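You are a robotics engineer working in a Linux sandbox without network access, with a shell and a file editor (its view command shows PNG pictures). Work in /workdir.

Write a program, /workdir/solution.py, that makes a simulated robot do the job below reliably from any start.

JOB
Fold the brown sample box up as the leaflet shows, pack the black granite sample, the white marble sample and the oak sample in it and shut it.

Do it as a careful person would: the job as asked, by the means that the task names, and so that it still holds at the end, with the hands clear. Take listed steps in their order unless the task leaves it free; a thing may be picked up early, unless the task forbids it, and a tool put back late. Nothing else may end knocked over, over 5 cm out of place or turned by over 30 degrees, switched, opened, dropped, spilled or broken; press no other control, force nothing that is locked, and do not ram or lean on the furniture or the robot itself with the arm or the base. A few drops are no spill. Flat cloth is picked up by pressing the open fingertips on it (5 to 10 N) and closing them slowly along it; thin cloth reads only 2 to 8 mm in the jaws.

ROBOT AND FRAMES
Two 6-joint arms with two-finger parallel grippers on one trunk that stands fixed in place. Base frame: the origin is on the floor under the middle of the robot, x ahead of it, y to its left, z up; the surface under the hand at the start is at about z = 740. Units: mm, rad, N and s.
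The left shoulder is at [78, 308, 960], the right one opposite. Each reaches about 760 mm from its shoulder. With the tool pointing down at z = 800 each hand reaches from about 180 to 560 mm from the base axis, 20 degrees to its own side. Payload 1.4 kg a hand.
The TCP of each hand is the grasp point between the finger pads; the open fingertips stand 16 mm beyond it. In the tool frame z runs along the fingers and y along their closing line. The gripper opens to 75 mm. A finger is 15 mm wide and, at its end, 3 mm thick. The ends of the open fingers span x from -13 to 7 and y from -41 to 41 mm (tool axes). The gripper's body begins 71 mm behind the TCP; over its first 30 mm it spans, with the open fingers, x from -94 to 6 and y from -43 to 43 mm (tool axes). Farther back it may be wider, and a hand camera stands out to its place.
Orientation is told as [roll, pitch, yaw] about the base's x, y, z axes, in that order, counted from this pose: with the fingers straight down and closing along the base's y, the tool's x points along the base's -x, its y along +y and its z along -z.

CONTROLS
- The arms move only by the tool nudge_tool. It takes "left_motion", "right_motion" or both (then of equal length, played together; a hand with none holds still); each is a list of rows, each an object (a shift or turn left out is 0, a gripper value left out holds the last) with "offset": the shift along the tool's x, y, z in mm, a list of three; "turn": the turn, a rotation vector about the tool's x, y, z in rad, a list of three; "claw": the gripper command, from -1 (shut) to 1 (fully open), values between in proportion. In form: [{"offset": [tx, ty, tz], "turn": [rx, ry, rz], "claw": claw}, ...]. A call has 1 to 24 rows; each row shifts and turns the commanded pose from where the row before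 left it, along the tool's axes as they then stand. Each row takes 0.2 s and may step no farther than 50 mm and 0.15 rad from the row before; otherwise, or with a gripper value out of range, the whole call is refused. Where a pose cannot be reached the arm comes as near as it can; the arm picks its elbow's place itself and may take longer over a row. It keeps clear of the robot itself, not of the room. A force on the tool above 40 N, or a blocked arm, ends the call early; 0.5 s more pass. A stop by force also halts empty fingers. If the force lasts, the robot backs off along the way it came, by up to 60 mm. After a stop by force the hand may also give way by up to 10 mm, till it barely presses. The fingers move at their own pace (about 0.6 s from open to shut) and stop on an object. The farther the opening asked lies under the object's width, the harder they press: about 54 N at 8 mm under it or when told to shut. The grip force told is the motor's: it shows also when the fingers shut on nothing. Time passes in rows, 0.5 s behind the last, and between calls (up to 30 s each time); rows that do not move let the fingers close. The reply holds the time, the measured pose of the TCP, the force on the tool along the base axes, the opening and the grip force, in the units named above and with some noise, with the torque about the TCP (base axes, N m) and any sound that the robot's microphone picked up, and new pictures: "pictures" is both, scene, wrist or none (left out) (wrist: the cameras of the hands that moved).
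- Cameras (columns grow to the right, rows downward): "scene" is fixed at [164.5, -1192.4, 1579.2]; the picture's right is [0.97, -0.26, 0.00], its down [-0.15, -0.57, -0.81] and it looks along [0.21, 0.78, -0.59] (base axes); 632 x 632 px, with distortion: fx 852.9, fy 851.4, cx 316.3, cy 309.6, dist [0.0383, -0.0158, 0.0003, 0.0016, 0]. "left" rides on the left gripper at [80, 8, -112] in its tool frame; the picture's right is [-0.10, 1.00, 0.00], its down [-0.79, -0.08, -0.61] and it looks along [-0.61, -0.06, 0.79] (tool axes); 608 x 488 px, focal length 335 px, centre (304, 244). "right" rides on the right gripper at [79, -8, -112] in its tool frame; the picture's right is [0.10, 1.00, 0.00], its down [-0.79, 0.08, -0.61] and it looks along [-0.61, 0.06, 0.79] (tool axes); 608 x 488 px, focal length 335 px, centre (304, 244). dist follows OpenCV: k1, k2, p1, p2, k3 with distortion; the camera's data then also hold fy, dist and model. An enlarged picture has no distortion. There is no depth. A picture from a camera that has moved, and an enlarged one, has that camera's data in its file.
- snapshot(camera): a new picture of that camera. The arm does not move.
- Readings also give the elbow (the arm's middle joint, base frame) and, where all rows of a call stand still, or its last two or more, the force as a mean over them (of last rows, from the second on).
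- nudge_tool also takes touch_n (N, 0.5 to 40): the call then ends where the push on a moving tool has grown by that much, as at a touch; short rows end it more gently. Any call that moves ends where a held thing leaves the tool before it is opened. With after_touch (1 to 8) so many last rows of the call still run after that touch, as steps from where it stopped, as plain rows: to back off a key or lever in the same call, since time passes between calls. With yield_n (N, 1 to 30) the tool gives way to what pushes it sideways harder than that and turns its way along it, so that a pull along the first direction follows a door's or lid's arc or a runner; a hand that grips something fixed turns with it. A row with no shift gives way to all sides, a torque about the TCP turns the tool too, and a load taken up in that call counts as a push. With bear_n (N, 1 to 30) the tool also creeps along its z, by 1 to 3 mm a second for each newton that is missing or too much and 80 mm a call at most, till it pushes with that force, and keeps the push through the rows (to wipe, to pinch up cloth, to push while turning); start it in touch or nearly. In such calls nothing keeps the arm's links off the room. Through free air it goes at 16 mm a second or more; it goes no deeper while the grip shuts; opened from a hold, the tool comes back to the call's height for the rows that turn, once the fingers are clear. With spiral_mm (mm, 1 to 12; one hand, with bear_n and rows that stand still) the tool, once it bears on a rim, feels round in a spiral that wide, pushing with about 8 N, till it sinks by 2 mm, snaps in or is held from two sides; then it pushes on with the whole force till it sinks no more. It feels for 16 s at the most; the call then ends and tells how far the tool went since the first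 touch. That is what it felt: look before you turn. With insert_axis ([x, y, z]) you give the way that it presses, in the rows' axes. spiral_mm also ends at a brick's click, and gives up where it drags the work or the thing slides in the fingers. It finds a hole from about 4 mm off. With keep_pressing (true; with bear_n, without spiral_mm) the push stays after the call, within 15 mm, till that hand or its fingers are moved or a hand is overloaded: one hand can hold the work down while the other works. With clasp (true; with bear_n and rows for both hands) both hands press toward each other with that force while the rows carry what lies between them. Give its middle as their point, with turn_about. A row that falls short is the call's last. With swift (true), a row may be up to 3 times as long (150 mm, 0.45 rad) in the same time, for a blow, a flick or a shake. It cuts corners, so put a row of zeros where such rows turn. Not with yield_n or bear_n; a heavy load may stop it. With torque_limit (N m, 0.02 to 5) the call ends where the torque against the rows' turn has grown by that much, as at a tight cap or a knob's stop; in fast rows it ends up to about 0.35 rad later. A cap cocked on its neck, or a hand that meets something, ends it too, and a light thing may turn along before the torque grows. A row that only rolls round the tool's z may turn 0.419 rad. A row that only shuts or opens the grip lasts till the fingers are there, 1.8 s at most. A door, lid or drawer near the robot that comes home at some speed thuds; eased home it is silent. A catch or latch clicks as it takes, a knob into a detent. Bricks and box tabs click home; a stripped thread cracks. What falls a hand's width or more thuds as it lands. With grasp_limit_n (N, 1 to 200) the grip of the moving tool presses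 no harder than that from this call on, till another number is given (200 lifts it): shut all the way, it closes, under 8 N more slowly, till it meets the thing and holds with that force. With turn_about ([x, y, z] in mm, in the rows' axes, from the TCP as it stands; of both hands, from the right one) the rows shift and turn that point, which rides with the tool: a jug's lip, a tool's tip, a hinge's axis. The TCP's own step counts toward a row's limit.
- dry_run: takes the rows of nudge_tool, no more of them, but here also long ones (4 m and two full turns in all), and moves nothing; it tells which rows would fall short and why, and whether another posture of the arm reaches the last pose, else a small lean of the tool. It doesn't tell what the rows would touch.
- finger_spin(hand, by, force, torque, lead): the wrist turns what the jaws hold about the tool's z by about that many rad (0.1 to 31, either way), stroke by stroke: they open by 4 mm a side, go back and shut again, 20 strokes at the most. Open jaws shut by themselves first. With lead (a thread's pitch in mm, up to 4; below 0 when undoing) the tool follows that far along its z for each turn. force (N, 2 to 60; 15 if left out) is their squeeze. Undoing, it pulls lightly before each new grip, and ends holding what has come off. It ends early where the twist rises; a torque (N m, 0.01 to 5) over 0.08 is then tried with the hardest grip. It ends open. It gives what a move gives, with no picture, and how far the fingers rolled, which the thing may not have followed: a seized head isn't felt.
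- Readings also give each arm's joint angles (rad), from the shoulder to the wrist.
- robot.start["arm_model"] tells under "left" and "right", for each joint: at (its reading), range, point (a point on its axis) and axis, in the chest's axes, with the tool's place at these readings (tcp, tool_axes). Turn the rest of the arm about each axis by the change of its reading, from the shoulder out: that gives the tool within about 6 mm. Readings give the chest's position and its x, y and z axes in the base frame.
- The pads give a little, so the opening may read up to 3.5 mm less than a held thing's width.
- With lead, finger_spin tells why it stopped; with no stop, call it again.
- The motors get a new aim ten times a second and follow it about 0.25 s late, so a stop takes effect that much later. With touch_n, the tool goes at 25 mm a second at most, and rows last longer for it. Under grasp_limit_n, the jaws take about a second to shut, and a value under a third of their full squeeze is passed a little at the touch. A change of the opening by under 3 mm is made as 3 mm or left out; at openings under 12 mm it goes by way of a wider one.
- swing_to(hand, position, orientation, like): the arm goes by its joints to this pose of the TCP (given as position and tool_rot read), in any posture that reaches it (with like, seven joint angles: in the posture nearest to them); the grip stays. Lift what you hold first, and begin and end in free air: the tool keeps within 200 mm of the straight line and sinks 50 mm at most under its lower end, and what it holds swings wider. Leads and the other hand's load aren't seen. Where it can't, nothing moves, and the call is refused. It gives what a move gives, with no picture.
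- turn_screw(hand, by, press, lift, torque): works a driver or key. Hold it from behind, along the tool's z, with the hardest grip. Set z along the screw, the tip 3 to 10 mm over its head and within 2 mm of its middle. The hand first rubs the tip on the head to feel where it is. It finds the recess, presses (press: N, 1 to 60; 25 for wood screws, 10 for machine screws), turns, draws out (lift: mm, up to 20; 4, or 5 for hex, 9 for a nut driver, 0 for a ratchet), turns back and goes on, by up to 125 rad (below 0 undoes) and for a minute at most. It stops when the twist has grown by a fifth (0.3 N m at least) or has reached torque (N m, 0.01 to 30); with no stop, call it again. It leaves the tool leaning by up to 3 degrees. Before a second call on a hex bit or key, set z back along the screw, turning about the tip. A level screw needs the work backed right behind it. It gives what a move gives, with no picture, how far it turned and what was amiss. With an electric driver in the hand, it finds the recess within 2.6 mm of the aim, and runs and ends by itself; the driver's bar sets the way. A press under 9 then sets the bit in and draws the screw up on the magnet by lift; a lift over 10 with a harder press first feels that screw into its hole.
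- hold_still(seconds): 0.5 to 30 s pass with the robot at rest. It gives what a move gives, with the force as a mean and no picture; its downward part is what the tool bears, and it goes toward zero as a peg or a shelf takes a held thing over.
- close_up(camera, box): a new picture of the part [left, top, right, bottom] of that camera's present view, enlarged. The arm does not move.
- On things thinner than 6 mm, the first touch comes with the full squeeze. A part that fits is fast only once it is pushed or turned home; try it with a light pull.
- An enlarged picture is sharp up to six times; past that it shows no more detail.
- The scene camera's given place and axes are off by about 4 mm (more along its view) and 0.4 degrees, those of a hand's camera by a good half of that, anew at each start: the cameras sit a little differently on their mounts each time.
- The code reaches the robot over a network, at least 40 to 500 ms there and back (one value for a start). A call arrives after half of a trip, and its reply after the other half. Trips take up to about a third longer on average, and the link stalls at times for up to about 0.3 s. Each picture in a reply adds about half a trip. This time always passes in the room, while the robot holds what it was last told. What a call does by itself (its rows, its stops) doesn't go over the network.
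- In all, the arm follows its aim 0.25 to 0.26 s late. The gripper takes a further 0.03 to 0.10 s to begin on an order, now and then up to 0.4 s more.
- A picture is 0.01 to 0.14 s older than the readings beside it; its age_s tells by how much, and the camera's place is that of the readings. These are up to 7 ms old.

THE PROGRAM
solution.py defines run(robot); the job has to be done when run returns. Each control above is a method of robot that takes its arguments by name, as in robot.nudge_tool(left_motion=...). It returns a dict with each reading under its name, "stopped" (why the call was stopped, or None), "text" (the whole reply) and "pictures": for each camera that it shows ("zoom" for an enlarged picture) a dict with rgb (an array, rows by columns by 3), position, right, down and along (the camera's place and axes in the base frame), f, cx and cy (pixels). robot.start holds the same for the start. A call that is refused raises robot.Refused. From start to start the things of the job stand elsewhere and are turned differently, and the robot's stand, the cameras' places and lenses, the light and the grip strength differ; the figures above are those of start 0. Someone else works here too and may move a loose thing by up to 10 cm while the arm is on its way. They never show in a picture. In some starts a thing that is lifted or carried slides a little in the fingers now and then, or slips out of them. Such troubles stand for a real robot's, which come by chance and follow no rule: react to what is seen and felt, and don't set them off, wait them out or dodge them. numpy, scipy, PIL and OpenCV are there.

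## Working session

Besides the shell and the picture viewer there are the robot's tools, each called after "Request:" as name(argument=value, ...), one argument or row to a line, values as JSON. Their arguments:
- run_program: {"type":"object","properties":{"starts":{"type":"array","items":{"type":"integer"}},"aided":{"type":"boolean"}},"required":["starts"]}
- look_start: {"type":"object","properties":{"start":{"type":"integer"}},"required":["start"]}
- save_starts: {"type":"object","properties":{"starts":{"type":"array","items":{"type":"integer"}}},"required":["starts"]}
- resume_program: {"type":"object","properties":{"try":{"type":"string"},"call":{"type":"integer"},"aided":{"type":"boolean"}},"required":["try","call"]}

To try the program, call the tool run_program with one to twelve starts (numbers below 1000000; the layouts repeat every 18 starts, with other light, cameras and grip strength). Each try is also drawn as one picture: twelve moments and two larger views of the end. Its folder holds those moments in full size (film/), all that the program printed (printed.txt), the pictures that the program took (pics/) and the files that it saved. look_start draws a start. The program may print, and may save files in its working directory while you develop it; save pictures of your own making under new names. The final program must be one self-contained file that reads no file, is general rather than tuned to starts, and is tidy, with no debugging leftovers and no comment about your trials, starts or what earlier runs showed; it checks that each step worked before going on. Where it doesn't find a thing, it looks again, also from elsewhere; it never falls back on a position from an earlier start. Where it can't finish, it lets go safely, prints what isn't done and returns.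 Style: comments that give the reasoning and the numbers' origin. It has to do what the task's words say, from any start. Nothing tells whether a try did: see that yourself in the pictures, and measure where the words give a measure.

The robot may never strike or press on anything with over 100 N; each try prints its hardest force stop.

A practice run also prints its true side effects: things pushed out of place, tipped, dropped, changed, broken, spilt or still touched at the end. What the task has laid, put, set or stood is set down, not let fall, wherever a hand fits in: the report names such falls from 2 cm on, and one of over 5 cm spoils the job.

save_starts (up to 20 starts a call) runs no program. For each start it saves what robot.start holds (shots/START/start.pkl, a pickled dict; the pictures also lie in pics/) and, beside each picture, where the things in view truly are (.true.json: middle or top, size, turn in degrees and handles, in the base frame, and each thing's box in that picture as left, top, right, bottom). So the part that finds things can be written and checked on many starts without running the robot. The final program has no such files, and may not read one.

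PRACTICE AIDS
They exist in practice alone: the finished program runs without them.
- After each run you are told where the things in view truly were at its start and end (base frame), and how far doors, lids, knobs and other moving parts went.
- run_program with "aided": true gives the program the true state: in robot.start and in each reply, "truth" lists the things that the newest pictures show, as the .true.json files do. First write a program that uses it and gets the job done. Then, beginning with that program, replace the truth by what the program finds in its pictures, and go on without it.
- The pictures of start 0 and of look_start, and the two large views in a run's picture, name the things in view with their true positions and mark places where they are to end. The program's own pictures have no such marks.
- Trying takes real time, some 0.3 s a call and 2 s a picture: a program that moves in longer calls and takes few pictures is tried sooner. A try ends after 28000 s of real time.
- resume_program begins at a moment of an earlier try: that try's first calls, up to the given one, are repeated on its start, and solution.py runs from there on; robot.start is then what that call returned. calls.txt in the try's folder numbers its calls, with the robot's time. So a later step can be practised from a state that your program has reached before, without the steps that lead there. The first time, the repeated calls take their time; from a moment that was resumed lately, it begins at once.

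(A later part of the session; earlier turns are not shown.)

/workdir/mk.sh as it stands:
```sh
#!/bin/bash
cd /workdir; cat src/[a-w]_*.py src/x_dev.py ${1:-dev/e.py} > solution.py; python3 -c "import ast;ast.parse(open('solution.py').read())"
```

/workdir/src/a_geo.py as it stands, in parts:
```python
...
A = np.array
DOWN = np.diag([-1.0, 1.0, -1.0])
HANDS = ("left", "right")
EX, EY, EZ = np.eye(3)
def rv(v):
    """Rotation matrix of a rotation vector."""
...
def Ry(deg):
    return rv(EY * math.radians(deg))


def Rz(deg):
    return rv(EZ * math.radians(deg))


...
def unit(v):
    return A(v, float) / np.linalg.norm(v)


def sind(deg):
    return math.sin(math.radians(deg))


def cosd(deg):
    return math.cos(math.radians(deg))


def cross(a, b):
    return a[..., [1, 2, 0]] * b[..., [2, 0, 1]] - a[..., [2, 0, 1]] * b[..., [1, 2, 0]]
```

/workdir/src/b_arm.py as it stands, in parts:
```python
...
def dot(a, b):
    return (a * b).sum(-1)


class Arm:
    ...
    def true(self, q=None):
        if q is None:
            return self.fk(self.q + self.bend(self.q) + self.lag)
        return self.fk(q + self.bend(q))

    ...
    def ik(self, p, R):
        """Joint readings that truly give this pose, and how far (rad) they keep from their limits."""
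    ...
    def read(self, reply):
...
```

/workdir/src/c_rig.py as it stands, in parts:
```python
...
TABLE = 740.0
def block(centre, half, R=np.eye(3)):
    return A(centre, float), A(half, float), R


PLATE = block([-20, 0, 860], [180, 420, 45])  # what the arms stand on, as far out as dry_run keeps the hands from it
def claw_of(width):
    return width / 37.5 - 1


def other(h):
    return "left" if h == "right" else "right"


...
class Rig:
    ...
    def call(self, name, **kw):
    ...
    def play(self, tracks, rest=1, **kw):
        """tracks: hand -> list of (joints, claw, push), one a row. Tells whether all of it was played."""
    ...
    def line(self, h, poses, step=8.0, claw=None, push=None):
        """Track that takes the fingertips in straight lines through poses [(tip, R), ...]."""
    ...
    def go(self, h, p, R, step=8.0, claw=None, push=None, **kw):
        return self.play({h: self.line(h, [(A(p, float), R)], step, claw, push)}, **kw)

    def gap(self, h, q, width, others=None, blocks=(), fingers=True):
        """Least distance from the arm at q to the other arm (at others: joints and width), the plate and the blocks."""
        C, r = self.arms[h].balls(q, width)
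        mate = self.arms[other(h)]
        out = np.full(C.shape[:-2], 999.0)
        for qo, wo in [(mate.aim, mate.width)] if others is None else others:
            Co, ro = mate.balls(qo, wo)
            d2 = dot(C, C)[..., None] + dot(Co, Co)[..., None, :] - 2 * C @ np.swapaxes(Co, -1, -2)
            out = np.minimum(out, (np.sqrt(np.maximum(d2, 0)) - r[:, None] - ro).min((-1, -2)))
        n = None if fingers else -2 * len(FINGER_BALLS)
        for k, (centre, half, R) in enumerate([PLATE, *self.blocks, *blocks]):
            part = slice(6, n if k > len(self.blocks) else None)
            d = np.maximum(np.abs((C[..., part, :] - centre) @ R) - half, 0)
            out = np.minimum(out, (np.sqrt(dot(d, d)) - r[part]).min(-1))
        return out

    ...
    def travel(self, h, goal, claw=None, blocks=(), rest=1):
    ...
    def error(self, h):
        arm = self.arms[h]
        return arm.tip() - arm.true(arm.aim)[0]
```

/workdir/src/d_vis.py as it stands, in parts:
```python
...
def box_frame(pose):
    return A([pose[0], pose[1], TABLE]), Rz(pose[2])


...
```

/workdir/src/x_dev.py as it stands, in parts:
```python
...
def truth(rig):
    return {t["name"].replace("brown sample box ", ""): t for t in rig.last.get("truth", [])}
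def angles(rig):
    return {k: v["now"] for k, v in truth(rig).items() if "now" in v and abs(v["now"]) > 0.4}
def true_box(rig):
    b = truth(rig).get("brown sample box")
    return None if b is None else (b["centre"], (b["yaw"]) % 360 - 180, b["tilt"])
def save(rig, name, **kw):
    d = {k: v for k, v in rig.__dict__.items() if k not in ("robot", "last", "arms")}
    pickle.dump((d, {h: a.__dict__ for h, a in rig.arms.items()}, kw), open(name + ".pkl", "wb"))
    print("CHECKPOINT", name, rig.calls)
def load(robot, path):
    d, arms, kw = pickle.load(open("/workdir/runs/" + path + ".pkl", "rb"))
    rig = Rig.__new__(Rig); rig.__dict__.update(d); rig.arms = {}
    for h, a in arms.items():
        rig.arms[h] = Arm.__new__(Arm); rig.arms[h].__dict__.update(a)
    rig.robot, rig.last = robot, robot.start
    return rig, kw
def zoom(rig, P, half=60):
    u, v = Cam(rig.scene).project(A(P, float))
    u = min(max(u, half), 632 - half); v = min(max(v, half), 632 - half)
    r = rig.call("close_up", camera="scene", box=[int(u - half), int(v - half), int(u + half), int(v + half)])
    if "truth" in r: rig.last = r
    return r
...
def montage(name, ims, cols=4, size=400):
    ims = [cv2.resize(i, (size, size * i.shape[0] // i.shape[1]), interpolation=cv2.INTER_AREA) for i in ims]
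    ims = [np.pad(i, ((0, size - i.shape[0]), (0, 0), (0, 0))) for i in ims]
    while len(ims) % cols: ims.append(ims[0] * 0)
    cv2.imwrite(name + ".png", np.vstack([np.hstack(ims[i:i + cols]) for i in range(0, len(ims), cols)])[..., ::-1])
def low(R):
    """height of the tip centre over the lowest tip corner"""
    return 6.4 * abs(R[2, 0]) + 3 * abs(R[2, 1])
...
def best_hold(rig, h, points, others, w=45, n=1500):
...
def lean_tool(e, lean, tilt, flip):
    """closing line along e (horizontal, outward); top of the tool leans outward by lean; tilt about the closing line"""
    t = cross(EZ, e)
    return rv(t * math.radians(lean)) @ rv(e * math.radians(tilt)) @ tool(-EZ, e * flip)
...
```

Request:
resume_program(
  try="018_start3",
  call=26,
  aided=true,
)

```text
start 3: the program ran to its end; ended at 90 s after 21 calls; force stops 0; side effects: none; picture: runs/020_start3/film.png
truly, at the start (base frame, mm): brown sample box middle [347.0, 3.0, 741.0], turned 169.0 degrees; black granite sample middle [553.0, 326.0, 762.0], turned 106.0 degrees; brown sample box inside top [347.0, 1.0, 743.0], turned 169.0 degrees; white marble sample middle [470.0, 307.0, 762.0], turned 99.0 degrees; oak sample middle [388.0, 287.0, 762.0], turned 105.0 degrees; brown sample box right side middle [234.0, 25.0, 741.0], turned to 0.0 degrees (shut 90.0, open 0.0); brown sample box right back ear middle [215.0, -78.0, 741.0], turned to 0.0 degrees (shut 90.0, open 0.0); brown sample box right front ear middle [255.0, 130.0, 741.0], turned to -0.0 degrees (shut 90.0, open 0.0); brown sample box back wall middle [327.0, -100.0, 741.0], turned to -0.0 degrees (shut 90.0, open 0.0); brown sample box front wall middle [367.0, 107.0, 741.0], turned to -0.0 degrees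 (shut 90.0, open 0.0); green plug middle [398.0, 624.0, 758.0], turned -172.0 degrees; brown sample box wall top middle [372.0, 133.0, 741.0], turned to -0.0 degrees (shut 90.0, open 0.0); brown sample box inner wall middle [377.0, 159.0, 741.0], turned to 0.0 degrees (shut 90.0, open 0.0); blue plug middle [434.0, 665.0, 758.0], turned -180.0 degrees; brown sample box left side middle [460.0, -19.0, 741.0], turned to 0.0 degrees (shut 90.0, open 0.0); brown sample box right lid wing middle [205.0, -182.0, 741.0], turned to 0.0 degrees (shut 90.0, open 0.0)
truly, at the end (base frame, mm): brown sample box middle [336.0, 4.0, 742.0], turned 171.0 degrees; black granite sample middle [553.0, 326.0, 762.0], turned 106.0 degrees; brown sample box inside top [335.0, 2.0, 743.0], turned 171.0 degrees; white marble sample middle [470.0, 307.0, 762.0], turned 99.0 degrees; oak sample middle [388.0, 287.0, 762.0], turned 105.0 degrees; brown sample box left side middle [448.0, -14.0, 751.0], turned to 22.7 degrees (shut 90.0, open 0.0); brown sample box left back ear middle [431.0, -117.0, 751.0], turned to 0.0 degrees (shut 90.0, open 0.0); brown sample box left front ear middle [464.0, 92.0, 751.0], turned to 0.0 degrees (shut 90.0, open 0.0); brown sample box back wall middle [319.0, -100.0, 742.0], turned to -0.0 degrees (shut 90.0, open 0.0); brown sample box left lid wing middle [407.0, -219.0, 742.0], turned to 0.0 degrees (shut 90.0, open 0.0); brown sample box front wall middle [352.0, 108.0, 742.0], turned to 0.0 degrees (shut 90.0, open 0.0); brown sample box wall top middle [356.0, 134.0, 742.0], turned to -0.0 degrees (shut 90.0, open 0.0); brown sample box lid middle [304.0, -199.0, 741.0], turned to 0.0 degrees (shut 90.0, open 0.0); brown sample box inner wall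 middle [360.0, 160.0, 742.0], turned to -0.0 degrees (shut 90.0, open 0.0); box leaflet middle [684.0, 15.0, 873.0], turned -99.0 degrees; brown sample box right side middle [222.0, 22.0, 741.0], turned to -0.0 degrees (shut 90.0, open 0.0)
truly, parts that move: brown sample box right side turns from 90 (shut) to 0 (open) degrees: 0 at the start, 0 to 0 on the way, -0 at the end; brown sample box right back ear turns from 90 (shut) to 0 (open) degrees: 0 at the start, 0 to 0 on the way, 0 at the end; brown sample box right front ear turns from 90 (shut) to 0 (open) degrees: -0 at the start, -0 to -0 on the way, 0 at the end; brown sample box back wall turns from 90 (shut) to 0 (open) degrees: -0 at the start, -0 to -0 on the way, -0 at the end; brown sample box front wall turns from 90 (shut) to 0 (open) degrees: -0 at the start, -0 to -0 on the way, 0 at the end; brown sample box wall top turns from 90 (shut) to 0 (open) degrees: -0 at the start, -0 to -0 on the way, -0 at the end; brown sample box inner wall turns from 90 (shut) to 0 (open) degrees: 0 at the start, 0 to 0 on the way, -0 at the end; brown sample box left side turns from 90 (shut) to 0 (open) degrees: 0 at the start, 0 to 53.1 on the way, 22.7 at the end
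tool (0, 0, -1)
shut [114.2 -24.9  -0.5] 3 52.4 16.5 [] ([349.0, 3.0, 741.0], -11.0) 31
roll [100.1 -25.7  10.7] -36 24.8 0.0 [] ([349.0, 3.0, 741.0], -11.0) 32
free [118.6 -25.5   1.5] 3 65.6 0.1 [] ([342.0, 3.0, 742.0], -10.0) 34
shut [112.3 -29.2  -0.8] 3 46.2 16.7 [] ([343.0, 4.0, 741.0], -11.0) 37
roll [104.8 -29.5  16.2] -37 43.5 16.8 [40.4] ([343.0, 4.0, 741.0], -11.0) 38
free [118.8 -28.7   1.5] 3 66.3 0.1 [15.5] ([338.0, 4.0, 742.0], -10.0) 40
shut [111.8 -25.5  -0.9] 4 43.2 16.9 [11.5] ([342.0, 3.0, 742.0], -10.0) 43
roll [103.6 -25.7  16.1] -37 42.2 16.1 [53.1] ([342.0, 3.0, 741.0], -10.0) 44
free [116.9 -25.5   1.6] 3 66.3 0.1 [22.7] ([336.0, 4.0, 742.0], -9.0) 46
CHECKPOINT pried 47
```

```bash
cd /workdir && cat > dev/e.py <<'EOF'
def run(robot):
    rig,kw=load(robot,'020_start3/pried')
    o,Rb=box_frame(rig.pose+[-11,1,2]);X,Y=Rb[:,0],Rb[:,1]
    o=o-2*EZ-3*X
    W=lambda *p:o+Rb@A(p,float)
    L,Rr=rig.arms['left'],rig.arms['right']
    ims=[]
    def snap(P,half=55): ims.append(zoom(rig,P,half)['pictures']['zoom']['rgb'])
    y0=-30
    def rep(tag):
        p,R=Rr.true()
        print(tag,Rb.T@(p-o),Rb.T@Rr.force,list(angles(rig).values()),true_box(rig)[0][:2],true_box(rig)[1],rig.last['t'])
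    H=W(91.5,y0,1.5)
    def rad(a): return X*cosd(a)+EZ*sind(a)
    def tan(a): return -X*sind(a)+EZ*cosd(a)
    R=lean_tool(X,-3,0,-1)
    def at(a):
        if a<=90: return H+46.5*rad(a)-1.5*tan(a)+4*X-11*EZ
        return H+35*rad(a)-1.5*tan(a)+3*X
    others=[(Rr.ik(at(a),R)[0],0) for a in (20,90,170)]
    ph,Rh=best_hold(rig,'left',[W(-30,50,3),W(-45,45,3),W(-20,55,3),W(-40,55,3)],others)
    rig.go('right',W(116,y0,60),R,step=20)
    rig.go('right',W(150,y0,50),R,step=20,claw=-1)
    rig.travel('left',L.ik(ph+[0,0,40],Rh)[0],claw=claw_of(45))
    rig.play({'left':rig.line('left',[(ph+[0,0,6],Rh)]),'right':rig.line('right',[(at(22)+8*X,R)])})
    rig.go('left',ph,Rh,step=3,push=-22*EZ)
    snap(W(100,y0,20))
    a0=22
    for top in (70,95,120,150,178):
        al=np.linspace(a0,top,math.ceil((top-a0)/7)+1)
        tr=[(Rr.ik(at(a),R)[0],-1,(-5*X*cosd(a) if a<90 else 0)+3.5*tan(a)) for a in al]
        rig.play({'right':rig.line('right',[(at(a0),R)],step=4)+tr},rest=2);rep('top%d'%top);snap(W(80,y0,20))
        al=np.linspace(top,0.55*top-18,8)
        rig.play({'right':[(Rr.ik(at(a)+(8*X if a<60 else 0),R)[0],-1,None) for a in al]},rest=2);rep('  free')
        a0=angles(rig).get('left side',0)-5
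    rig.call('hold_still',seconds=20);rep('later');snap(W(80,y0,20))
    montage('m',ims,cols=4,size=400)
    save(rig,'pried',ph=ph,Rh=Rh)
EOF
./mk.sh
```

```text
(no output)
```

Request:
resume_program(
  try="020_start3",
  call=47,
  aided=true,
)

```text
start 3: the program ran to its end; ended at 159 s after 24 calls; force stops 0; side effects: ws box is still touched; ws box left side is still touched; picture: runs/021_start3/film.png
truly, at the start (base frame, mm): brown sample box middle [347.0, 3.0, 741.0], turned 169.0 degrees; black granite sample middle [553.0, 326.0, 762.0], turned 106.0 degrees; brown sample box inside top [347.0, 1.0, 743.0], turned 169.0 degrees; white marble sample middle [470.0, 307.0, 762.0], turned 99.0 degrees; oak sample middle [388.0, 287.0, 762.0], turned 105.0 degrees; brown sample box right side middle [234.0, 25.0, 741.0], turned to 0.0 degrees (shut 90.0, open 0.0); brown sample box right back ear middle [215.0, -78.0, 741.0], turned to 0.0 degrees (shut 90.0, open 0.0); brown sample box right front ear middle [255.0, 130.0, 741.0], turned to -0.0 degrees (shut 90.0, open 0.0); brown sample box back wall middle [327.0, -100.0, 741.0], turned to -0.0 degrees (shut 90.0, open 0.0); brown sample box front wall middle [367.0, 107.0, 741.0], turned to -0.0 degrees (shut 90.0, open 0.0); green plug middle [398.0, 624.0, 758.0], turned -172.0 degrees; brown sample box wall top middle [372.0, 133.0, 741.0], turned to -0.0 degrees (shut 90.0, open 0.0); brown sample box inner wall middle [377.0, 159.0, 741.0], turned to 0.0 degrees (shut 90.0, open 0.0); blue plug middle [434.0, 665.0, 758.0], turned -180.0 degrees; brown sample box left side middle [460.0, -19.0, 741.0], turned to 0.0 degrees (shut 90.0, open 0.0); brown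 sample box right lid wing middle [205.0, -182.0, 741.0], turned to 0.0 degrees (shut 90.0, open 0.0)
truly, at the end (base frame, mm): brown sample box middle [336.0, 3.0, 741.0], turned 171.0 degrees; black granite sample middle [553.0, 326.0, 762.0], turned 106.0 degrees; brown sample box inside top [336.0, 2.0, 743.0], turned 171.0 degrees; white marble sample middle [470.0, 307.0, 762.0], turned 99.0 degrees; oak sample middle [388.0, 287.0, 762.0], turned 105.0 degrees; brown sample box left side middle [430.0, -12.0, 765.0], turned to 81.2 degrees (shut 90.0, open 0.0); brown sample box front wall middle [352.0, 107.0, 742.0], turned to 0.0 degrees (shut 90.0, open 0.0); brown sample box left back ear middle [414.0, -115.0, 765.0], turned to -0.6 degrees (shut 90.0, open 0.0); brown sample box right side middle [222.0, 21.0, 742.0], turned to 0.0 degrees (shut 90.0, open 0.0); brown sample box right front ear middle [239.0, 127.0, 742.0], turned to 0.0 degrees (shut 90.0, open 0.0); brown sample box wall top middle [357.0, 134.0, 742.0], turned to -0.0 degrees (shut 90.0, open 0.0); brown sample box inner wall middle [361.0, 160.0, 742.0], turned to -0.0 degrees (shut 90.0, open 0.0); brown sample box left front ear middle [447.0, 95.0, 765.0], turned to -0.6 degrees (shut 90.0, open 0.0); brown sample box back wall middle [319.0, -101.0, 742.0], turned to 0.0 degrees (shut 90.0, open 0.0); brown sample box right back ear middle [206.0, -82.0, 742.0], turned to 0.0 degrees (shut 90.0, open 0.0); brown sample box left lid wing middle [407.0, -219.0, 742.0], turned to 0.0 degrees (shut 90.0, open 0.0)
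truly, parts that move: brown sample box right side turns from 90 (shut) to 0 (open) degrees: 0 at the start, 0 to 0 on the way, 0 at the end; brown sample box right back ear turns from 90 (shut) to 0 (open) degrees: 0 at the start, 0 to 0 on the way, 0 at the end; brown sample box right front ear turns from 90 (shut) to 0 (open) degrees: -0 at the start, -0 to -0 on the way, 0 at the end; brown sample box back wall turns from 90 (shut) to 0 (open) degrees: -0 at the start, -0 to -0 on the way, 0 at the end; brown sample box front wall turns from 90 (shut) to 0 (open) degrees: -0 at the start, -0 to -0 on the way, 0 at the end; brown sample box wall top turns from 90 (shut) to 0 (open) degrees: -0 at the start, -0 to -0 on the way, -0 at the end; brown sample box inner wall turns from 90 (shut) to 0 (open) degrees: 0 at the start, 0 to 0 on the way, -0 at the end; brown sample box left side turns from 90 (shut) to 0 (open) degrees: 0 at the start, 0 to 130 on the way, 81.2 at the end
hold left 6 23 0 -137
top70 [105.7 -36.   31.7] [11.1  7.7 -2.2] [80.7] [336.0, 4.0] -9.0 107.4
  free [146.3 -27.2   6.9] [-10.7  -8.    1.4] [39.5] [336.0, 4.0] -9.0 110.1
top95 [ 89.5 -35.5  29.8] [10.8  7.1 -2.5] [101.7] [336.0, 4.0] -9.0 114.0
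  free [140.2 -27.3  16.7] [-6.3 -4.1  0.9] [51.2] [336.0, 4.0] -9.0 116.7
top120 [ 86.5 -34.3  29.8] [11.3  4.7 -0.4] [104.7] [336.0, 4.0] -9.0 120.9
  free [133.9 -29.6  26.5] [-9.3 -8.   1.6] [56.8] [336.0, 4.0] -9.0 123.6
top150 [ 79.9 -34.8  24.3] [8.8 4.9 2.3] [122.7] [336.0, 3.0] -9.0 128.4
  free [117.7 -28.1  35. ] [-8.8 -7.2  1.1] [66.7] [336.0, 3.0] -9.0 131.1
top178 [ 84.  -28.3  13.5] [ 3.8 -1.8  7.6] [130.0, -0.6, -0.6] [336.0, 3.0] -9.0 135.9
  free [106.2 -27.   38.3] [-7.4 -6.6  1.4] [81.2, -0.6, -0.6] [336.0, 3.0] -9.0 138.6
later [106.3 -27.   38.2] [-6.9 -5.4  1.5] [81.2, -0.6, -0.6] [336.0, 3.0] -9.0 159.1
CHECKPOINT pried 71
```

View /workdir/runs/021_start3/m.png

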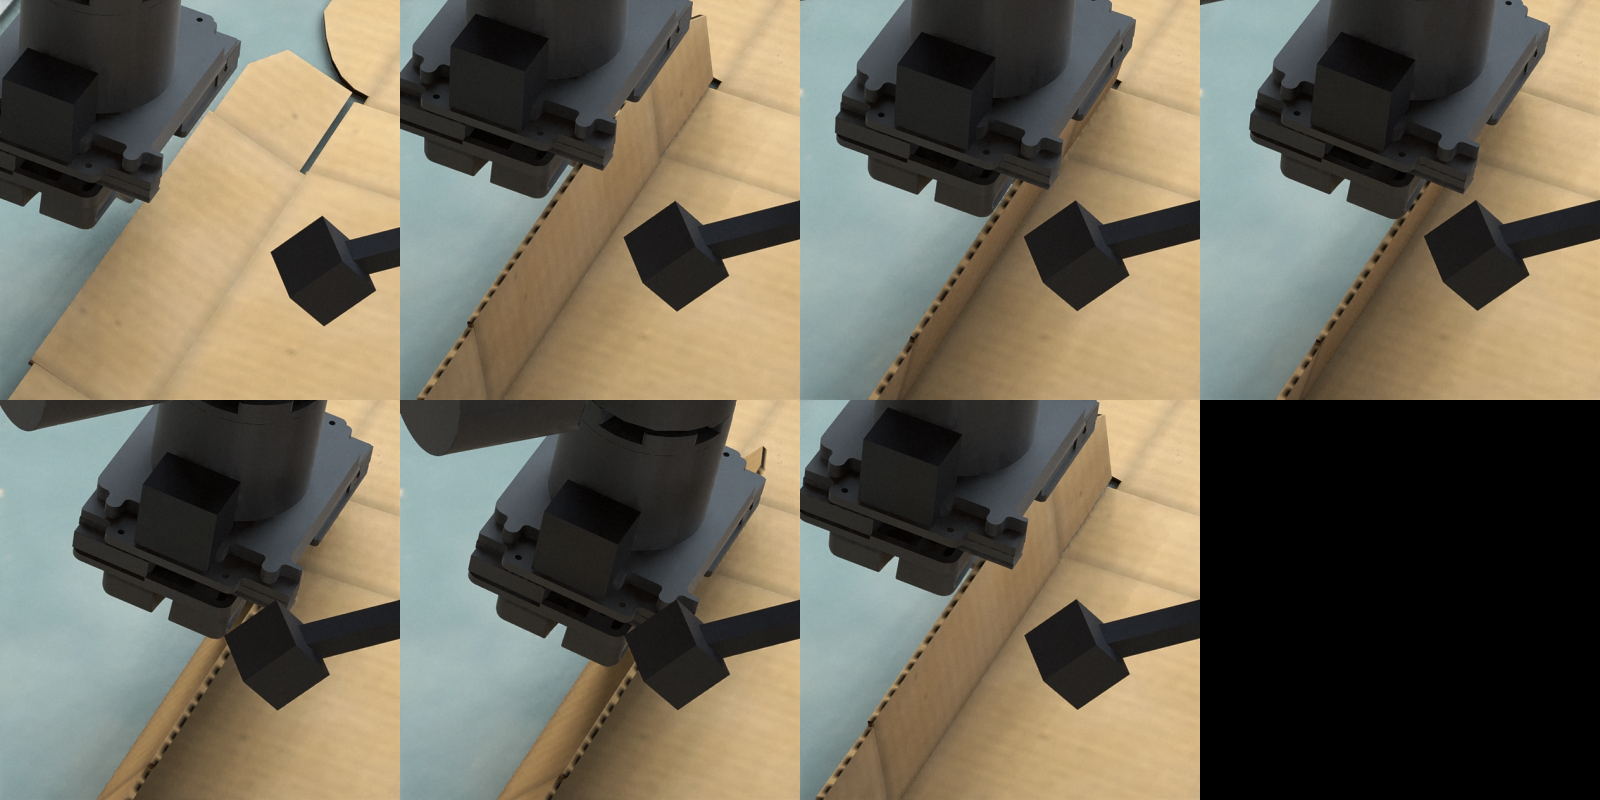

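```bash
cd /workdir
cat > dev/e.py <<'EOF'
def run(robot):
    rig,kw=load(robot,'021_start3/pried')
    o,Rb=box_frame(rig.pose+[-11,1,2]);X,Y=Rb[:,0],Rb[:,1]
    o=o-2*EZ-3*X
    W=lambda *p:o+Rb@A(p,float)
    L,Rr=rig.arms['left'],rig.arms['right']
    y0=-30
    def rep(tag):
        p,R=Rr.true()
        print(tag,Rb.T@(p-o),list(angles(rig).values()),rig.last['t'])
    H=W(91.5,y0,1.5)
    def rad(a): return X*cosd(a)+EZ*sind(a)
    def tan(a): return -X*sind(a)+EZ*cosd(a)
    R=lean_tool(X,-3,0,-1)
    def at(a):
        if a<=90: return H+46.5*rad(a)-1.5*tan(a)+4*X-11*EZ
        return H+38*rad(a)-1.5*tan(a)+3*X
    def free():
        rig.go('right',at(85),R,step=8,rest=0);rig.go('right',W(135,y0,30),R,rest=2);rep(' free')
    def fold(f):
        tr=[(Rr.ik(at(a),R)[0],-1,f*tan(a)) for a in np.linspace(80,135,9)]
        rig.play({'right':rig.line('right',[(at(70),R)],step=8)+tr},rest=2);rep('top')
    free()
    fold(4);free()
    fold(4);free()
    fold(4);rig.call('hold_still',seconds=30);rep('held');free()
    fold(10);rig.call('hold_still',seconds=30);rep('held');free()
    rig.call('hold_still',seconds=30);rep('later')
    save(rig,'pried',**kw)
EOF
./mk.sh
```

```text
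(no output)
```

Request:
resume_program(
  try="021_start3",
  call=71,
  aided=true,
)

```text
start 3: the program ran to its end; ended at 282 s after 18 calls; force stops 0; side effects: ws box is still touched; picture: runs/022_start3/film.png
truly, at the start (base frame, mm): brown sample box middle [347.0, 3.0, 741.0], turned 169.0 degrees; black granite sample middle [553.0, 326.0, 762.0], turned 106.0 degrees; brown sample box inside top [347.0, 1.0, 743.0], turned 169.0 degrees; white marble sample middle [470.0, 307.0, 762.0], turned 99.0 degrees; oak sample middle [388.0, 287.0, 762.0], turned 105.0 degrees; brown sample box right side middle [234.0, 25.0, 741.0], turned to 0.0 degrees (shut 90.0, open 0.0); brown sample box right back ear middle [215.0, -78.0, 741.0], turned to 0.0 degrees (shut 90.0, open 0.0); brown sample box right front ear middle [255.0, 130.0, 741.0], turned to -0.0 degrees (shut 90.0, open 0.0); brown sample box back wall middle [327.0, -100.0, 741.0], turned to -0.0 degrees (shut 90.0, open 0.0); brown sample box front wall middle [367.0, 107.0, 741.0], turned to -0.0 degrees (shut 90.0, open 0.0); green plug middle [398.0, 624.0, 758.0], turned -172.0 degrees; brown sample box wall top middle [372.0, 133.0, 741.0], turned to -0.0 degrees (shut 90.0, open 0.0); brown sample box inner wall middle [377.0, 159.0, 741.0], turned to 0.0 degrees (shut 90.0, open 0.0); blue plug middle [434.0, 665.0, 758.0], turned -180.0 degrees; brown sample box left side middle [460.0, -19.0, 741.0], turned to 0.0 degrees (shut 90.0, open 0.0); brown sample box right lid wing middle [205.0, -182.0, 741.0], turned to 0.0 degrees (shut 90.0, open 0.0)
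truly, at the end (base frame, mm): brown sample box middle [336.0, 3.0, 741.0], turned 171.0 degrees; black granite sample middle [553.0, 326.0, 762.0], turned 106.0 degrees; brown sample box inside top [336.0, 1.0, 743.0], turned 171.0 degrees; white marble sample middle [470.0, 307.0, 762.0], turned 99.0 degrees; oak sample middle [388.0, 287.0, 762.0], turned 105.0 degrees; brown sample box left side middle [430.0, -12.0, 765.0], turned to 82.2 degrees (shut 90.0, open 0.0); brown sample box front wall middle [353.0, 107.0, 742.0], turned to 0.0 degrees (shut 90.0, open 0.0); brown sample box right side middle [223.0, 21.0, 742.0], turned to 0.0 degrees (shut 90.0, open 0.0); brown sample box left back ear middle [414.0, -115.0, 765.0], turned to -0.7 degrees (shut 90.0, open 0.0); brown sample box right front ear middle [240.0, 127.0, 742.0], turned to 0.0 degrees (shut 90.0, open 0.0); brown sample box wall top middle [357.0, 133.0, 742.0], turned to -0.0 degrees (shut 90.0, open 0.0); brown sample box inner wall middle [361.0, 159.0, 742.0], turned to -0.0 degrees (shut 90.0, open 0.0); brown sample box left front ear middle [447.0, 94.0, 765.0], turned to -0.6 degrees (shut 90.0, open 0.0); brown sample box back wall middle [320.0, -101.0, 741.0], turned to 0.0 degrees (shut 90.0, open 0.0); brown sample box right back ear middle [206.0, -82.0, 742.0], turned to 0.0 degrees (shut 90.0, open 0.0); brown sample box left lid wing middle [407.0, -219.0, 742.0], turned to 0.0 degrees (shut 90.0, open 0.0)
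truly, parts that move: brown sample box right side turns from 90 (shut) to 0 (open) degrees: 0 at the start, 0 to 0 on the way, 0 at the end; brown sample box right back ear turns from 90 (shut) to 0 (open) degrees: 0 at the start, 0 to 0 on the way, 0 at the end; brown sample box right front ear turns from 90 (shut) to 0 (open) degrees: -0 at the start, -0 to -0 on the way, 0 at the end; brown sample box back wall turns from 90 (shut) to 0 (open) degrees: -0 at the start, -0 to -0 on the way, 0 at the end; brown sample box front wall turns from 90 (shut) to 0 (open) degrees: -0 at the start, -0 to -0 on the way, 0 at the end; brown sample box wall top turns from 90 (shut) to 0 (open) degrees: -0 at the start, -0 to -0 on the way, -0 at the end; brown sample box inner wall turns from 90 (shut) to 0 (open) degrees: 0 at the start, 0 to 0 on the way, -0 at the end; brown sample box left side turns from 90 (shut) to 0 (open) degrees: 0 at the start, 0 to 138.9 on the way, 82.2 at the end
 free [133.2 -28.1  32.3] [72.5, -0.6, -0.6] 162.1
top [ 70.1 -35.5  27. ] [134.5, -0.7, -0.7] 165.5
 free [132.8 -28.8  31.7] [75.2, -0.7, -0.7] 169.1
top [ 70.1 -35.8  27.2] [134.6, -0.7, -0.7] 172.5
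 free [132.9 -29.4  31.8] [77.0, -0.7, -0.7] 176.1
top [ 69.9 -36.5  27.4] [134.6, -0.8, -0.8] 179.4
held [ 69.7 -36.5  27.4] [134.8, -1.1, -1.1] 210.0
 free [133.2 -28.5  32. ] [80.2, -1.1, -1.1] 213.6
TEXT 84 ['right hand out of reach, approached as far as the arm can: row 11 (row 11: the arm would meet the other arm; short by 5.0 mm and 0.017 rad)']
top [ 61.9 -40.3  32.1] [138.5, -9.5, -9.5] 217.2
held [ 62.6 -40.2  32.3] [138.2, -8.7, -8.7] 247.7
 free [134.4 -28.8  32.3] [82.2, -0.7, -0.6] 251.5
later [134.5 -28.7  32.3] [82.2, -0.7, -0.6] 282.0
CHECKPOINT pried 89
```

```bash
cd /workdir
cat > src/d_box.py <<'EOF'


# ---------------------------------------------------------------- the box
# Box frame: origin on the table under the middle of the base, y toward the front wall, x away from the robot.
CARD = 3.0
SHAPES = {  # name: parent, middle of the crease, way out from it, outline; all as they lie in the flat blank
    "base": (None, (0, 0), (0, 1), [(-91.5, -81.5), (91.5, -81.5), (91.5, 81.5), (-91.5, 81.5)]),
    "front": ("base", (0, 81.5), (0, 1), [(-92.5, 81.5), (92.5, 81.5), (92.5, 128.5), (-92.5, 128.5)]),
    "top": ("front", (0, 128.5), (0, 1), [(-88.2, 128.5), (88.2, 128.5), (88.2, 135.5), (-88.2, 135.5)]),
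    "inner": ("top", (0, 135.5), (0, 1), [(-88.2, 135.5), (88.2, 135.5), (85.4, 181.3), (-85.4, 181.3)]),
    "back": ("base", (0, -81.5), (0, -1), [(-91, -128.5), (91, -128.5), (91, -81.5), (-91, -81.5)]),
    "lid": ("back", (0, -128.5), (0, -1), [(-86.8, -281.8), (86.8, -281.8), (86.8, -128.5), (-86.8, -128.5)]),
    "flap": ("lid", (0, -281.8), (0, -1), [(-70, -319.6), (70, -319.6), (81.5, -281.8), (-81.5, -281.8)]),
    "far side": ("base", (91.5, 0), (1, 0), [(91.5, -78.5), (138, -78.5), (138, 78.5), (91.5, 78.5)]),
    "far front ear": ("far side", (115, 78), (0, 1), [(94.6, 78), (136, 78), (136, 119), (126, 138.8), (94.6, 138.8)]),
    "far back ear": ("far side", (115, -78), (0, -1), [(94.6, -131.5), (126, -131.5), (136, -112.5), (136, -78), (94.6, -78)]),
    "far wing": ("lid", (86.5, -205), (1, 0), [(86.5, -275), (125, -259.8), (125, -177.3), (119.3, -165.6), (110.3, -150.5),
                                               (102, -140.5), (93.3, -135.2), (86.5, -135)]),
}
for _name, (_parent, _at, _out, _outline) in list(SHAPES.items()):
    if "far" in _name:
        SHAPES[_name.replace("far", "near")] = (_parent.replace("far", "near"), (-_at[0], _at[1]), (-_out[0], _out[1]),
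                                                [(-x, y) for x, y in _outline[::-1]])


class Panel:
    """A panel's own axes: u out from its crease, v along the crease, w the way it folds (the face inside the box)."""

    def __init__(self, name):
        self.parent, at, out, outline = SHAPES[name]
        self.at = A([*at, CARD / 2])
        self.axes = np.c_[A([*out, 0.0]), A([-out[1], out[0], 0.0]), EZ]
        self.outline = (A(outline) - at) @ self.axes[:2, :2]
        self.lo, self.hi = self.outline.min(0), self.outline.max(0)
        self.length = self.hi[0]


PANELS = {name: Panel(name) for name in SHAPES}


class Box:
    """Where the box stands (x, y, turn in degrees) and how far each crease is folded."""

    def __init__(self, pose, angles=None, table=TABLE):
        self.pose, self.table = A(pose, float), table
        self.angles = {name: 0.0 for name in PANELS} | (angles or {})
        self.o, self.R = A([pose[0], pose[1], table]), Rz(pose[2])
        self.frames = {}
        for name, panel in PANELS.items():
            if panel.parent:
                o, R = self.frames[panel.parent]
                parent = PANELS[panel.parent]
                o, R = o + R @ ((panel.at - parent.at) @ parent.axes), R @ parent.axes.T
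            else:
                o, R = self.o + panel.at, self.R
            self.frames[name] = o, R @ panel.axes @ Ry(-self.angles[name])

    def folded(self, angles):
        return Box(self.pose, self.angles | angles, self.table)

    def at(self, x, y, z=0.0):
        return self.o + self.R @ [x, y, z]

    def on(self, name, u, v=0.0, w=0.0):
        o, R = self.frames[name]
        return o + R @ [u, v, w]

    def blocks(self, without=()):
        """The panels that stand up from the table."""
        out = []
        for name, panel in PANELS.items():
            if name not in without and self.on(name, panel.length)[2] > self.table + 8:
                out.append(block(self.on(name, *(panel.lo + panel.hi) / 2), [*(panel.hi - panel.lo) / 2, CARD / 2], self.frames[name][1]))
        return out
EOF
git mv -k src/d_vis.py src/e_vis.py 2>/dev/null; [ -f src/d_vis.py ] && mv src/d_vis.py src/e_vis.py
cat > src/m_moves.py <<'EOF'


# ---------------------------------------------------------------- choosing how to stand
def rots(axis, deg):
    return Rotation.from_rotvec(np.radians(deg)[..., None] * axis).as_matrix()


def finger_edges():
    """Points along the four edges of the shut fingers, from the tips up (measured in close-ups)."""
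    d = np.arange(0, 50.0, 0.5)
    half = np.interp(d, [0, 26, 65], [3, 6.3, 20])
    return np.vstack([np.c_[x + 0 * d, s * half, -d] for x in (6.5, -6.2 - 0.87 * d) for s in (1, -1)])


FINGER = finger_edges()


def lowest(R):
    """How far the middle of the fingertips stands over their lowest corner."""
    return 6.4 * np.abs(R[..., 2, 0]) + 3 * np.abs(R[..., 2, 1])


def against(box, name, u, v, R):
    """Where the shut fingertips are when they lie behind (u, v) of a panel and touch its outer face or its edge."""
    panel = PANELS[name]
    o, Rp = box.frames[name]
    P = FINGER @ R.T @ Rp + [u, v, 0]
    behind = (P[:, 0] <= panel.length) & (P[:, 1] >= panel.lo[1]) & (P[:, 1] <= panel.hi[1])
    return box.on(name, u, v, -CARD / 2 - P[behind, 2].max())


def strain(rig, h, q, room, width, blocks=(), near=(), others=()):
    """Cost of arm postures: joints near their limits, and little room to the plate, the table and the panels."""
    floor = block([0, 0, TABLE - 50], [2000, 2000, 50])
    gap = np.minimum(rig.gap(h, q, width, others, blocks), rig.gap(h, q, width, (), [floor, *near], fingers=False))
    return 400 * np.maximum(0, 0.2 - room) + 2000 * np.maximum(0, 0.03 - room) + 2 * np.maximum(0, 15 - gap) + 20 * np.maximum(0, 3 - gap)


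def stance(rig, path, pushes, spots, blocks, near, hands=HANDS, width=0.0, hold_width=60.0, tools=None):
    """Choose the hand that works along path, its orientation, and where and how the other hand holds the card down.

    blocks are kept clear of the working fingers too, near only of the rest of that hand.
    """
    rng, best = rig.rng, None
    for h in hands:
        arm, mate = rig.arms[h], rig.arms[other(h)]
        if tools is None:
            way, tilt = rng.uniform(0, 2 * math.pi, 500), rng.uniform(0, 30, 500)
            R = rots(np.c_[np.cos(way), np.sin(way), 0 * way], tilt) @ rots(EZ, rng.uniform(0, 360, 500)) @ DOWN
            # The slanted edge of the fingers overhangs by 41 degrees, so it must not be what pushes.
            cost = 0.7 * tilt + 150 * np.maximum(0, -(R[:, :, 0] @ A(pushes).T).min(1) - 0.25)
        else:
            R, cost = tools
        q, room = arm.ik(A(path)[None], R[:, None] if R.ndim == 3 else R)
        keep = np.argsort(cost + 400 * np.maximum(0, 0.2 - room.min(1)))[:60]
        R, q, cost = R[keep], q[keep], cost[keep] + strain(rig, h, q[keep], room[keep], width, blocks, near).max(1)
        p, bonus = spots(rng, 1500)
        tilt = rng.uniform(-35, 35, len(p))
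        Rh = rots(EZ, rng.uniform(0, 360, len(p))) @ rots(EY, tilt) @ DOWN
        p = p + lowest(Rh)[:, None] * EZ
        qh, room = mate.ik(p, Rh)
        hold = 0.4 * np.abs(tilt) + bonus
        keep = np.argsort(hold + 400 * np.maximum(0, 0.2 - room))[:250]
        p, Rh, qh = p[keep], Rh[keep], qh[keep]
        hold = hold[keep] + strain(rig, mate.name, qh, room[keep], hold_width, [*blocks, *near])
        keep = np.argsort(hold)[:120]
        for i in np.argsort(cost)[:14]:
            gap = rig.gap(mate.name, qh[keep], hold_width, [(qk, width) for qk in q[i]], fixed=False)
            total = cost[i] + hold[keep] + 2 * np.maximum(0, 30 - gap) + 20 * np.maximum(0, 12 - gap)
            k = keep[total.argmin()]
            if best is None or total.min() < best[0]:
                best = total.min(), h, R[i], (p[k], Rh[k]), (cost[i], hold[k], gap[total.argmin()])
    print("stance", best[1], round(best[0]), A(best[4]))
    return best[1:4]


def patch(box, name, u0, u1, v0, v1):
    """Places on a flat panel for the holding hand; the nearer its middle the better."""
    def spots(rng, n):
        t = rng.uniform(-1, 1, (n, 2))
        o, R = box.frames[name]
        uv = A([u0 + u1, v0 + v1]) / 2 + t * [u1 - u0, v1 - v0] / 2
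        return o + uv @ R[:, :2].T + CARD / 2 * EZ, 4 * dot(t, t)
    return spots


# ---------------------------------------------------------------- moves
def rest_pose(rig, h):
    arm = rig.arms[h]
    return arm.ik(A([270, 380 * arm.side, 900.0]), Rz(20 * arm.side) @ DOWN)[0]


def withdraw(rig, h, height=75):
    """Straight up, till the fingertips are over the walls."""
    arm = rig.arms[h]
    p, R = arm.true(arm.aim)
    if p[2] < TABLE + height - 5:
        rig.play({h: rig.line(h, [(p + 4 * EZ, R)], step=4) + rig.line(h, [(A([p[0], p[1], TABLE + height]), R)], step=20)[1:]}, rest=0)


def reach(rig, goals, blocks):
    """Bring the hands to goals {hand: (tip, R, claw)}, in an order in which they pass each other."""
    qs = {h: rig.arms[h].ik(p, R)[0] for h, (p, R, claw) in goals.items()}
    for h in goals:
        mate = rig.arms[other(h)]
        if rig.gap(h, qs[h], 75, fixed=False) < 15:
            withdraw(rig, mate.name)
            rig.travel(mate.name, rest_pose(rig, mate.name), blocks=blocks, rest=0)
        withdraw(rig, h)
        rig.travel(h, qs[h], goals[h][2], blocks, rest=0)


def hold_down(rig, h, p, R, force=20):
    rig.play({h: rig.line(h, [(p + 6 * EZ, R)], step=15) + [(rig.arms[h].ik(p + k * EZ, R)[0], rig.arms[h].claw, -f * EZ)
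                                                             for k, f in ((3, 0), (0, 5), (0, force))]})


def leaning(e, lean, tilt, flip):
    """Jaws closing along e; the tool's top leans toward e by lean, and about e by tilt."""
    return rv(cross(EZ, e) * math.radians(lean)) @ rv(e * math.radians(tilt)) @ np.c_[cross(e * flip, -EZ), e * flip, -EZ]


def pry(rig, box, name, crease=None):
    """Lift a flat panel: one fingertip stands at its crease, the other squeezes its edge, and the hand rolls over the first."""
    panel = PANELS[name]
    crease = crease or name
    o, Rp = box.frames[crease]
    e = unit(Rp[:, 0] * [1, 1, 0]) if box.angles[crease] < 80 else None
    length = np.linalg.norm(box.on(name, panel.length) - o)

    def pose(v, lean, tilt, flip, width):
        R = leaning(e, lean, tilt, flip)
        return o + v * Rp[:, 1] - 5 * e + flip * R[:, 1] * width / 2 + (1 + 6.4 * abs(R[2, 0])) * EZ, R
    best = None
    for h in HANDS:
        options = [(v, tilt, flip, end) for v in (-20, 0, 20) for tilt in range(-25, 26, 5) for flip in (1, -1) for end in (-38, -33, -28)]
        poses = [[pose(v, lean, tilt, flip, length + 10) for lean in (4, end)] for v, tilt, flip, end in options]
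        q, room = rig.arms[h].ik(A([[p for p, R in o] for o in poses]), A([[R for p, R in o] for o in poses]))
        cost = strain(rig, h, q, room, length + 20, box.blocks(without=[name])).max(1)
        cost += A([0.1 * abs(v) + 0.7 * abs(tilt) + 3 * (38 + end) for v, tilt, flip, end in options])
        if best is None or cost.min() < best[0]:
            best = cost.min(), h, options[cost.argmin()]
    print("pry", name, best)
    _, h, (v, tilt, flip, end) = best
    arm = rig.arms[h]

    def row(lean, width, claw, press, lift):
        p, R = pose(v, lean, tilt, flip, width)
        return arm.ik(p, R)[0], claw, np.r_[(lift - press) * EZ, cross(flip * R[:, 1] * width / 2, (press + lift) * EZ)]
    wide = min(length + 18, 75)
    p, R = pose(v, 4, tilt, flip, wide)
    if h != getattr(rig, "prying", None):
        reach(rig, {h: (p + 60 * EZ, R, claw_of(wide))}, box.blocks())
    rig.play({h: rig.line(h, [(p + 6 * EZ, R)], step=15, claw=claw_of(wide)) + [row(4, wide, claw_of(wide), f, -2) for f in (3, 8)]})
    rig.play({h: [row(4, w, -1, 12, -3) for w in np.linspace(wide, length + 4, 4)]}, rest=3, grasp_limit_n=20)
    shut = arm.width
    rig.play({h: [row(lean, length + 3, -1, 22, 3) for lean in np.linspace(2, end, 8)]})
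    held = arm.grip > 5 and arm.width > length - 10
    print(" pried", shut, arm.width, arm.grip, held, angles(rig).get(TRUE_NAME[name]))
    rig.play({h: [row(end, length + 3, claw_of(wide), 8, 0)]}, rest=2, grasp_limit_n=200)
    rig.play({h: [row(lean, wide, claw_of(wide), 4, 0) for lean in np.linspace(end, 0, 5)[1:]]}, rest=0)
    withdraw(rig, h, 25)
    return h, held


def sweep(rig, box, name, top, spots, hands=HANDS, dwell=3.0):
    """Fold a panel that stands a little off the table to top degrees with the shut fingers of one hand."""
    panel, start = PANELS[name], box.angles[name]
    states = [box.folded({name: a}) for a in np.linspace(start, top, math.ceil((top - start) / 7) + 1)]
    few = states[::max(1, len(states) // 4)] + states[-1:]
    kids = [name] + [k for k, p in PANELS.items() if p.parent == name]
    out = unit(box.frames[name][1][:, 0] * [1, 1, 0])
    best = None
    h, R, (ph, Rh) = stance(rig, [b.on(name, panel.length - 8, 0, -6) for b in few], [-out], spots, box.blocks(kids),
                            states[len(states) // 2].blocks() + states[-1].blocks(), hands)
    arm = rig.arms[h]

    def tip(b):
        radial = b.frames[name][1][:, 0]
        steep = -radial @ R[:, 2] if radial @ out > 0 else 1
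        p = against(b, name, panel.length - 10 * steep, 0, R)
        return p + max(0, box.table + lowest(R) + 1 - p[2]) * EZ

    def push(b):
        Rp = b.frames[name][1]
        return 3 * Rp[:, 2] - 4 * max(0, Rp[:, 0] @ out) * out
    first = tip(states[0]) + 9 * out
    reach(rig, {other(h): (ph + 60 * EZ, Rh, claw_of(60)), h: (first + 55 * EZ, R, -1)}, box.blocks())
    hold_down(rig, other(h), ph, Rh)
    track = rig.line(h, [(first + 6 * EZ, R)], step=15) + [(arm.ik(p, R)[0], -1, None) for p in (first, first - 4 * out, first - 8 * out)]
    rig.play({h: track + [(arm.ik(tip(b), R)[0], -1, push(b)) for b in states]}, rest=2)
    print(" swept", name, angles(rig).get(TRUE_NAME[name]), rig.error(h))
    rig.call("hold_still", seconds=dwell)
    back = [box.folded({name: a}) for a in np.linspace(top, 0.58 * (top - 12) - 15, 7)]
    rig.play({h: [(arm.ik(tip(b), R)[0], -1, None) for b in back]})
    withdraw(rig, h)
    withdraw(rig, other(h))
EOF
python3 - <<'EOF'
s=open('/workdir/src/c_rig.py').read()
s=s.replace("def gap(self, h, q, width, others=None, blocks=(), fingers=True):","def gap(self, h, q, width, others=None, blocks=(), fingers=True, fixed=True):")
s=s.replace("for k, (centre, half, R) in enumerate([PLATE, *self.blocks, *blocks]):","for k, (centre, half, R) in enumerate([PLATE, *self.blocks, *blocks] if fixed else []):")
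open('/workdir/src/c_rig.py','w').write(s)
s=open('/workdir/src/x_dev.py').read()
s=s[:s.index('def low(R)')]+'''
TRUE_NAME = {n: n.replace("far", "left").replace("near", "right") for n in PANELS}
TRUE_NAME.update({"front": "front wall", "top": "wall top", "inner": "inner wall", "back": "back wall", "flap": "lid flap", "far wing": "left lid wing", "near wing": "right lid wing"})
def tbox(rig, pic=True):
    """box from truth, shifted into the arms' frame"""
    if pic: zoom(rig, [*rig.box.pose[:2], 760] if hasattr(rig, 'box') else [350, -80, 740], 170)
    T = truth(rig)
    old = getattr(rig, 'box', None)
    ang = dict(old.angles) if old else {}
    ang.update({n: T[t]["now"] for n, t in TRUE_NAME.items() if t in T})
    c, th, tilt = true_box(rig)
    b = Box([c[0], c[1], th], ang)
    # refine the turn from the far-off panels' middles
    a, w = 0, 1.0 * 100 ** 2
    for n in ("lid", "flap", "far wing", "near wing", "inner", "far side", "near side", "front", "back"):
        if TRUE_NAME[n] in T and n not in ("far wing", "near wing") and abs(ang.get(n, 0)) < 1:
            m = b.on(n, *(PANELS[n].lo + PANELS[n].hi) / 2) - b.o; t = A(T[TRUE_NAME[n]]["centre"]) - b.o
            a += m[0] * t[1] - m[1] * t[0]; w += m[0] ** 2 + m[1] ** 2
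    rig.box = Box(A([c[0], c[1], th + math.degrees(a / w)]) + rig.delta[:3], ang, TABLE + rig.delta[3])
    return rig.box
def show(rig, tag=""):
    b = tbox(rig)
    print(tag, b.pose, {k: round(v) for k, v in b.angles.items() if abs(v) > 1}, 'tilt', true_box(rig)[2], 'call', rig.calls)
    return b
'''
open('/workdir/src/x_dev.py','w').write(s)
EOF
cat > dev/e.py <<'EOF'
def run(robot):
    rig,kw=load(robot,'022_start3/pried')
    rig.delta=A([7.5,1,0.7,-2])
    for h in HANDS: withdraw(rig,h)
    box=show(rig)
    # drag test
    p,R=rig.arms['left'].true(rig.arms['left'].aim); p[2]=box.table+3+lowest(R)
    hold_down(rig,'left',p,R,10)
    rig.go('left',p+[25,-10,0],R,step=4,push=A([5,-2,-10.]),rest=2);print(rig.error('left'))
    withdraw(rig,'left')
    box=show(rig,'dragged')
    for k in range(3):
        h,held=pry(rig,box,'near side')
        box=show(rig)
        if box.angles['near side']>11: break
    save(rig,'a')
    sweep(rig,box,'near side',140,patch(box,'base',-55,55,-45,15))
    show(rig)
    save(rig,'b')
EOF
./mk.sh
```

```text
(no output)
```

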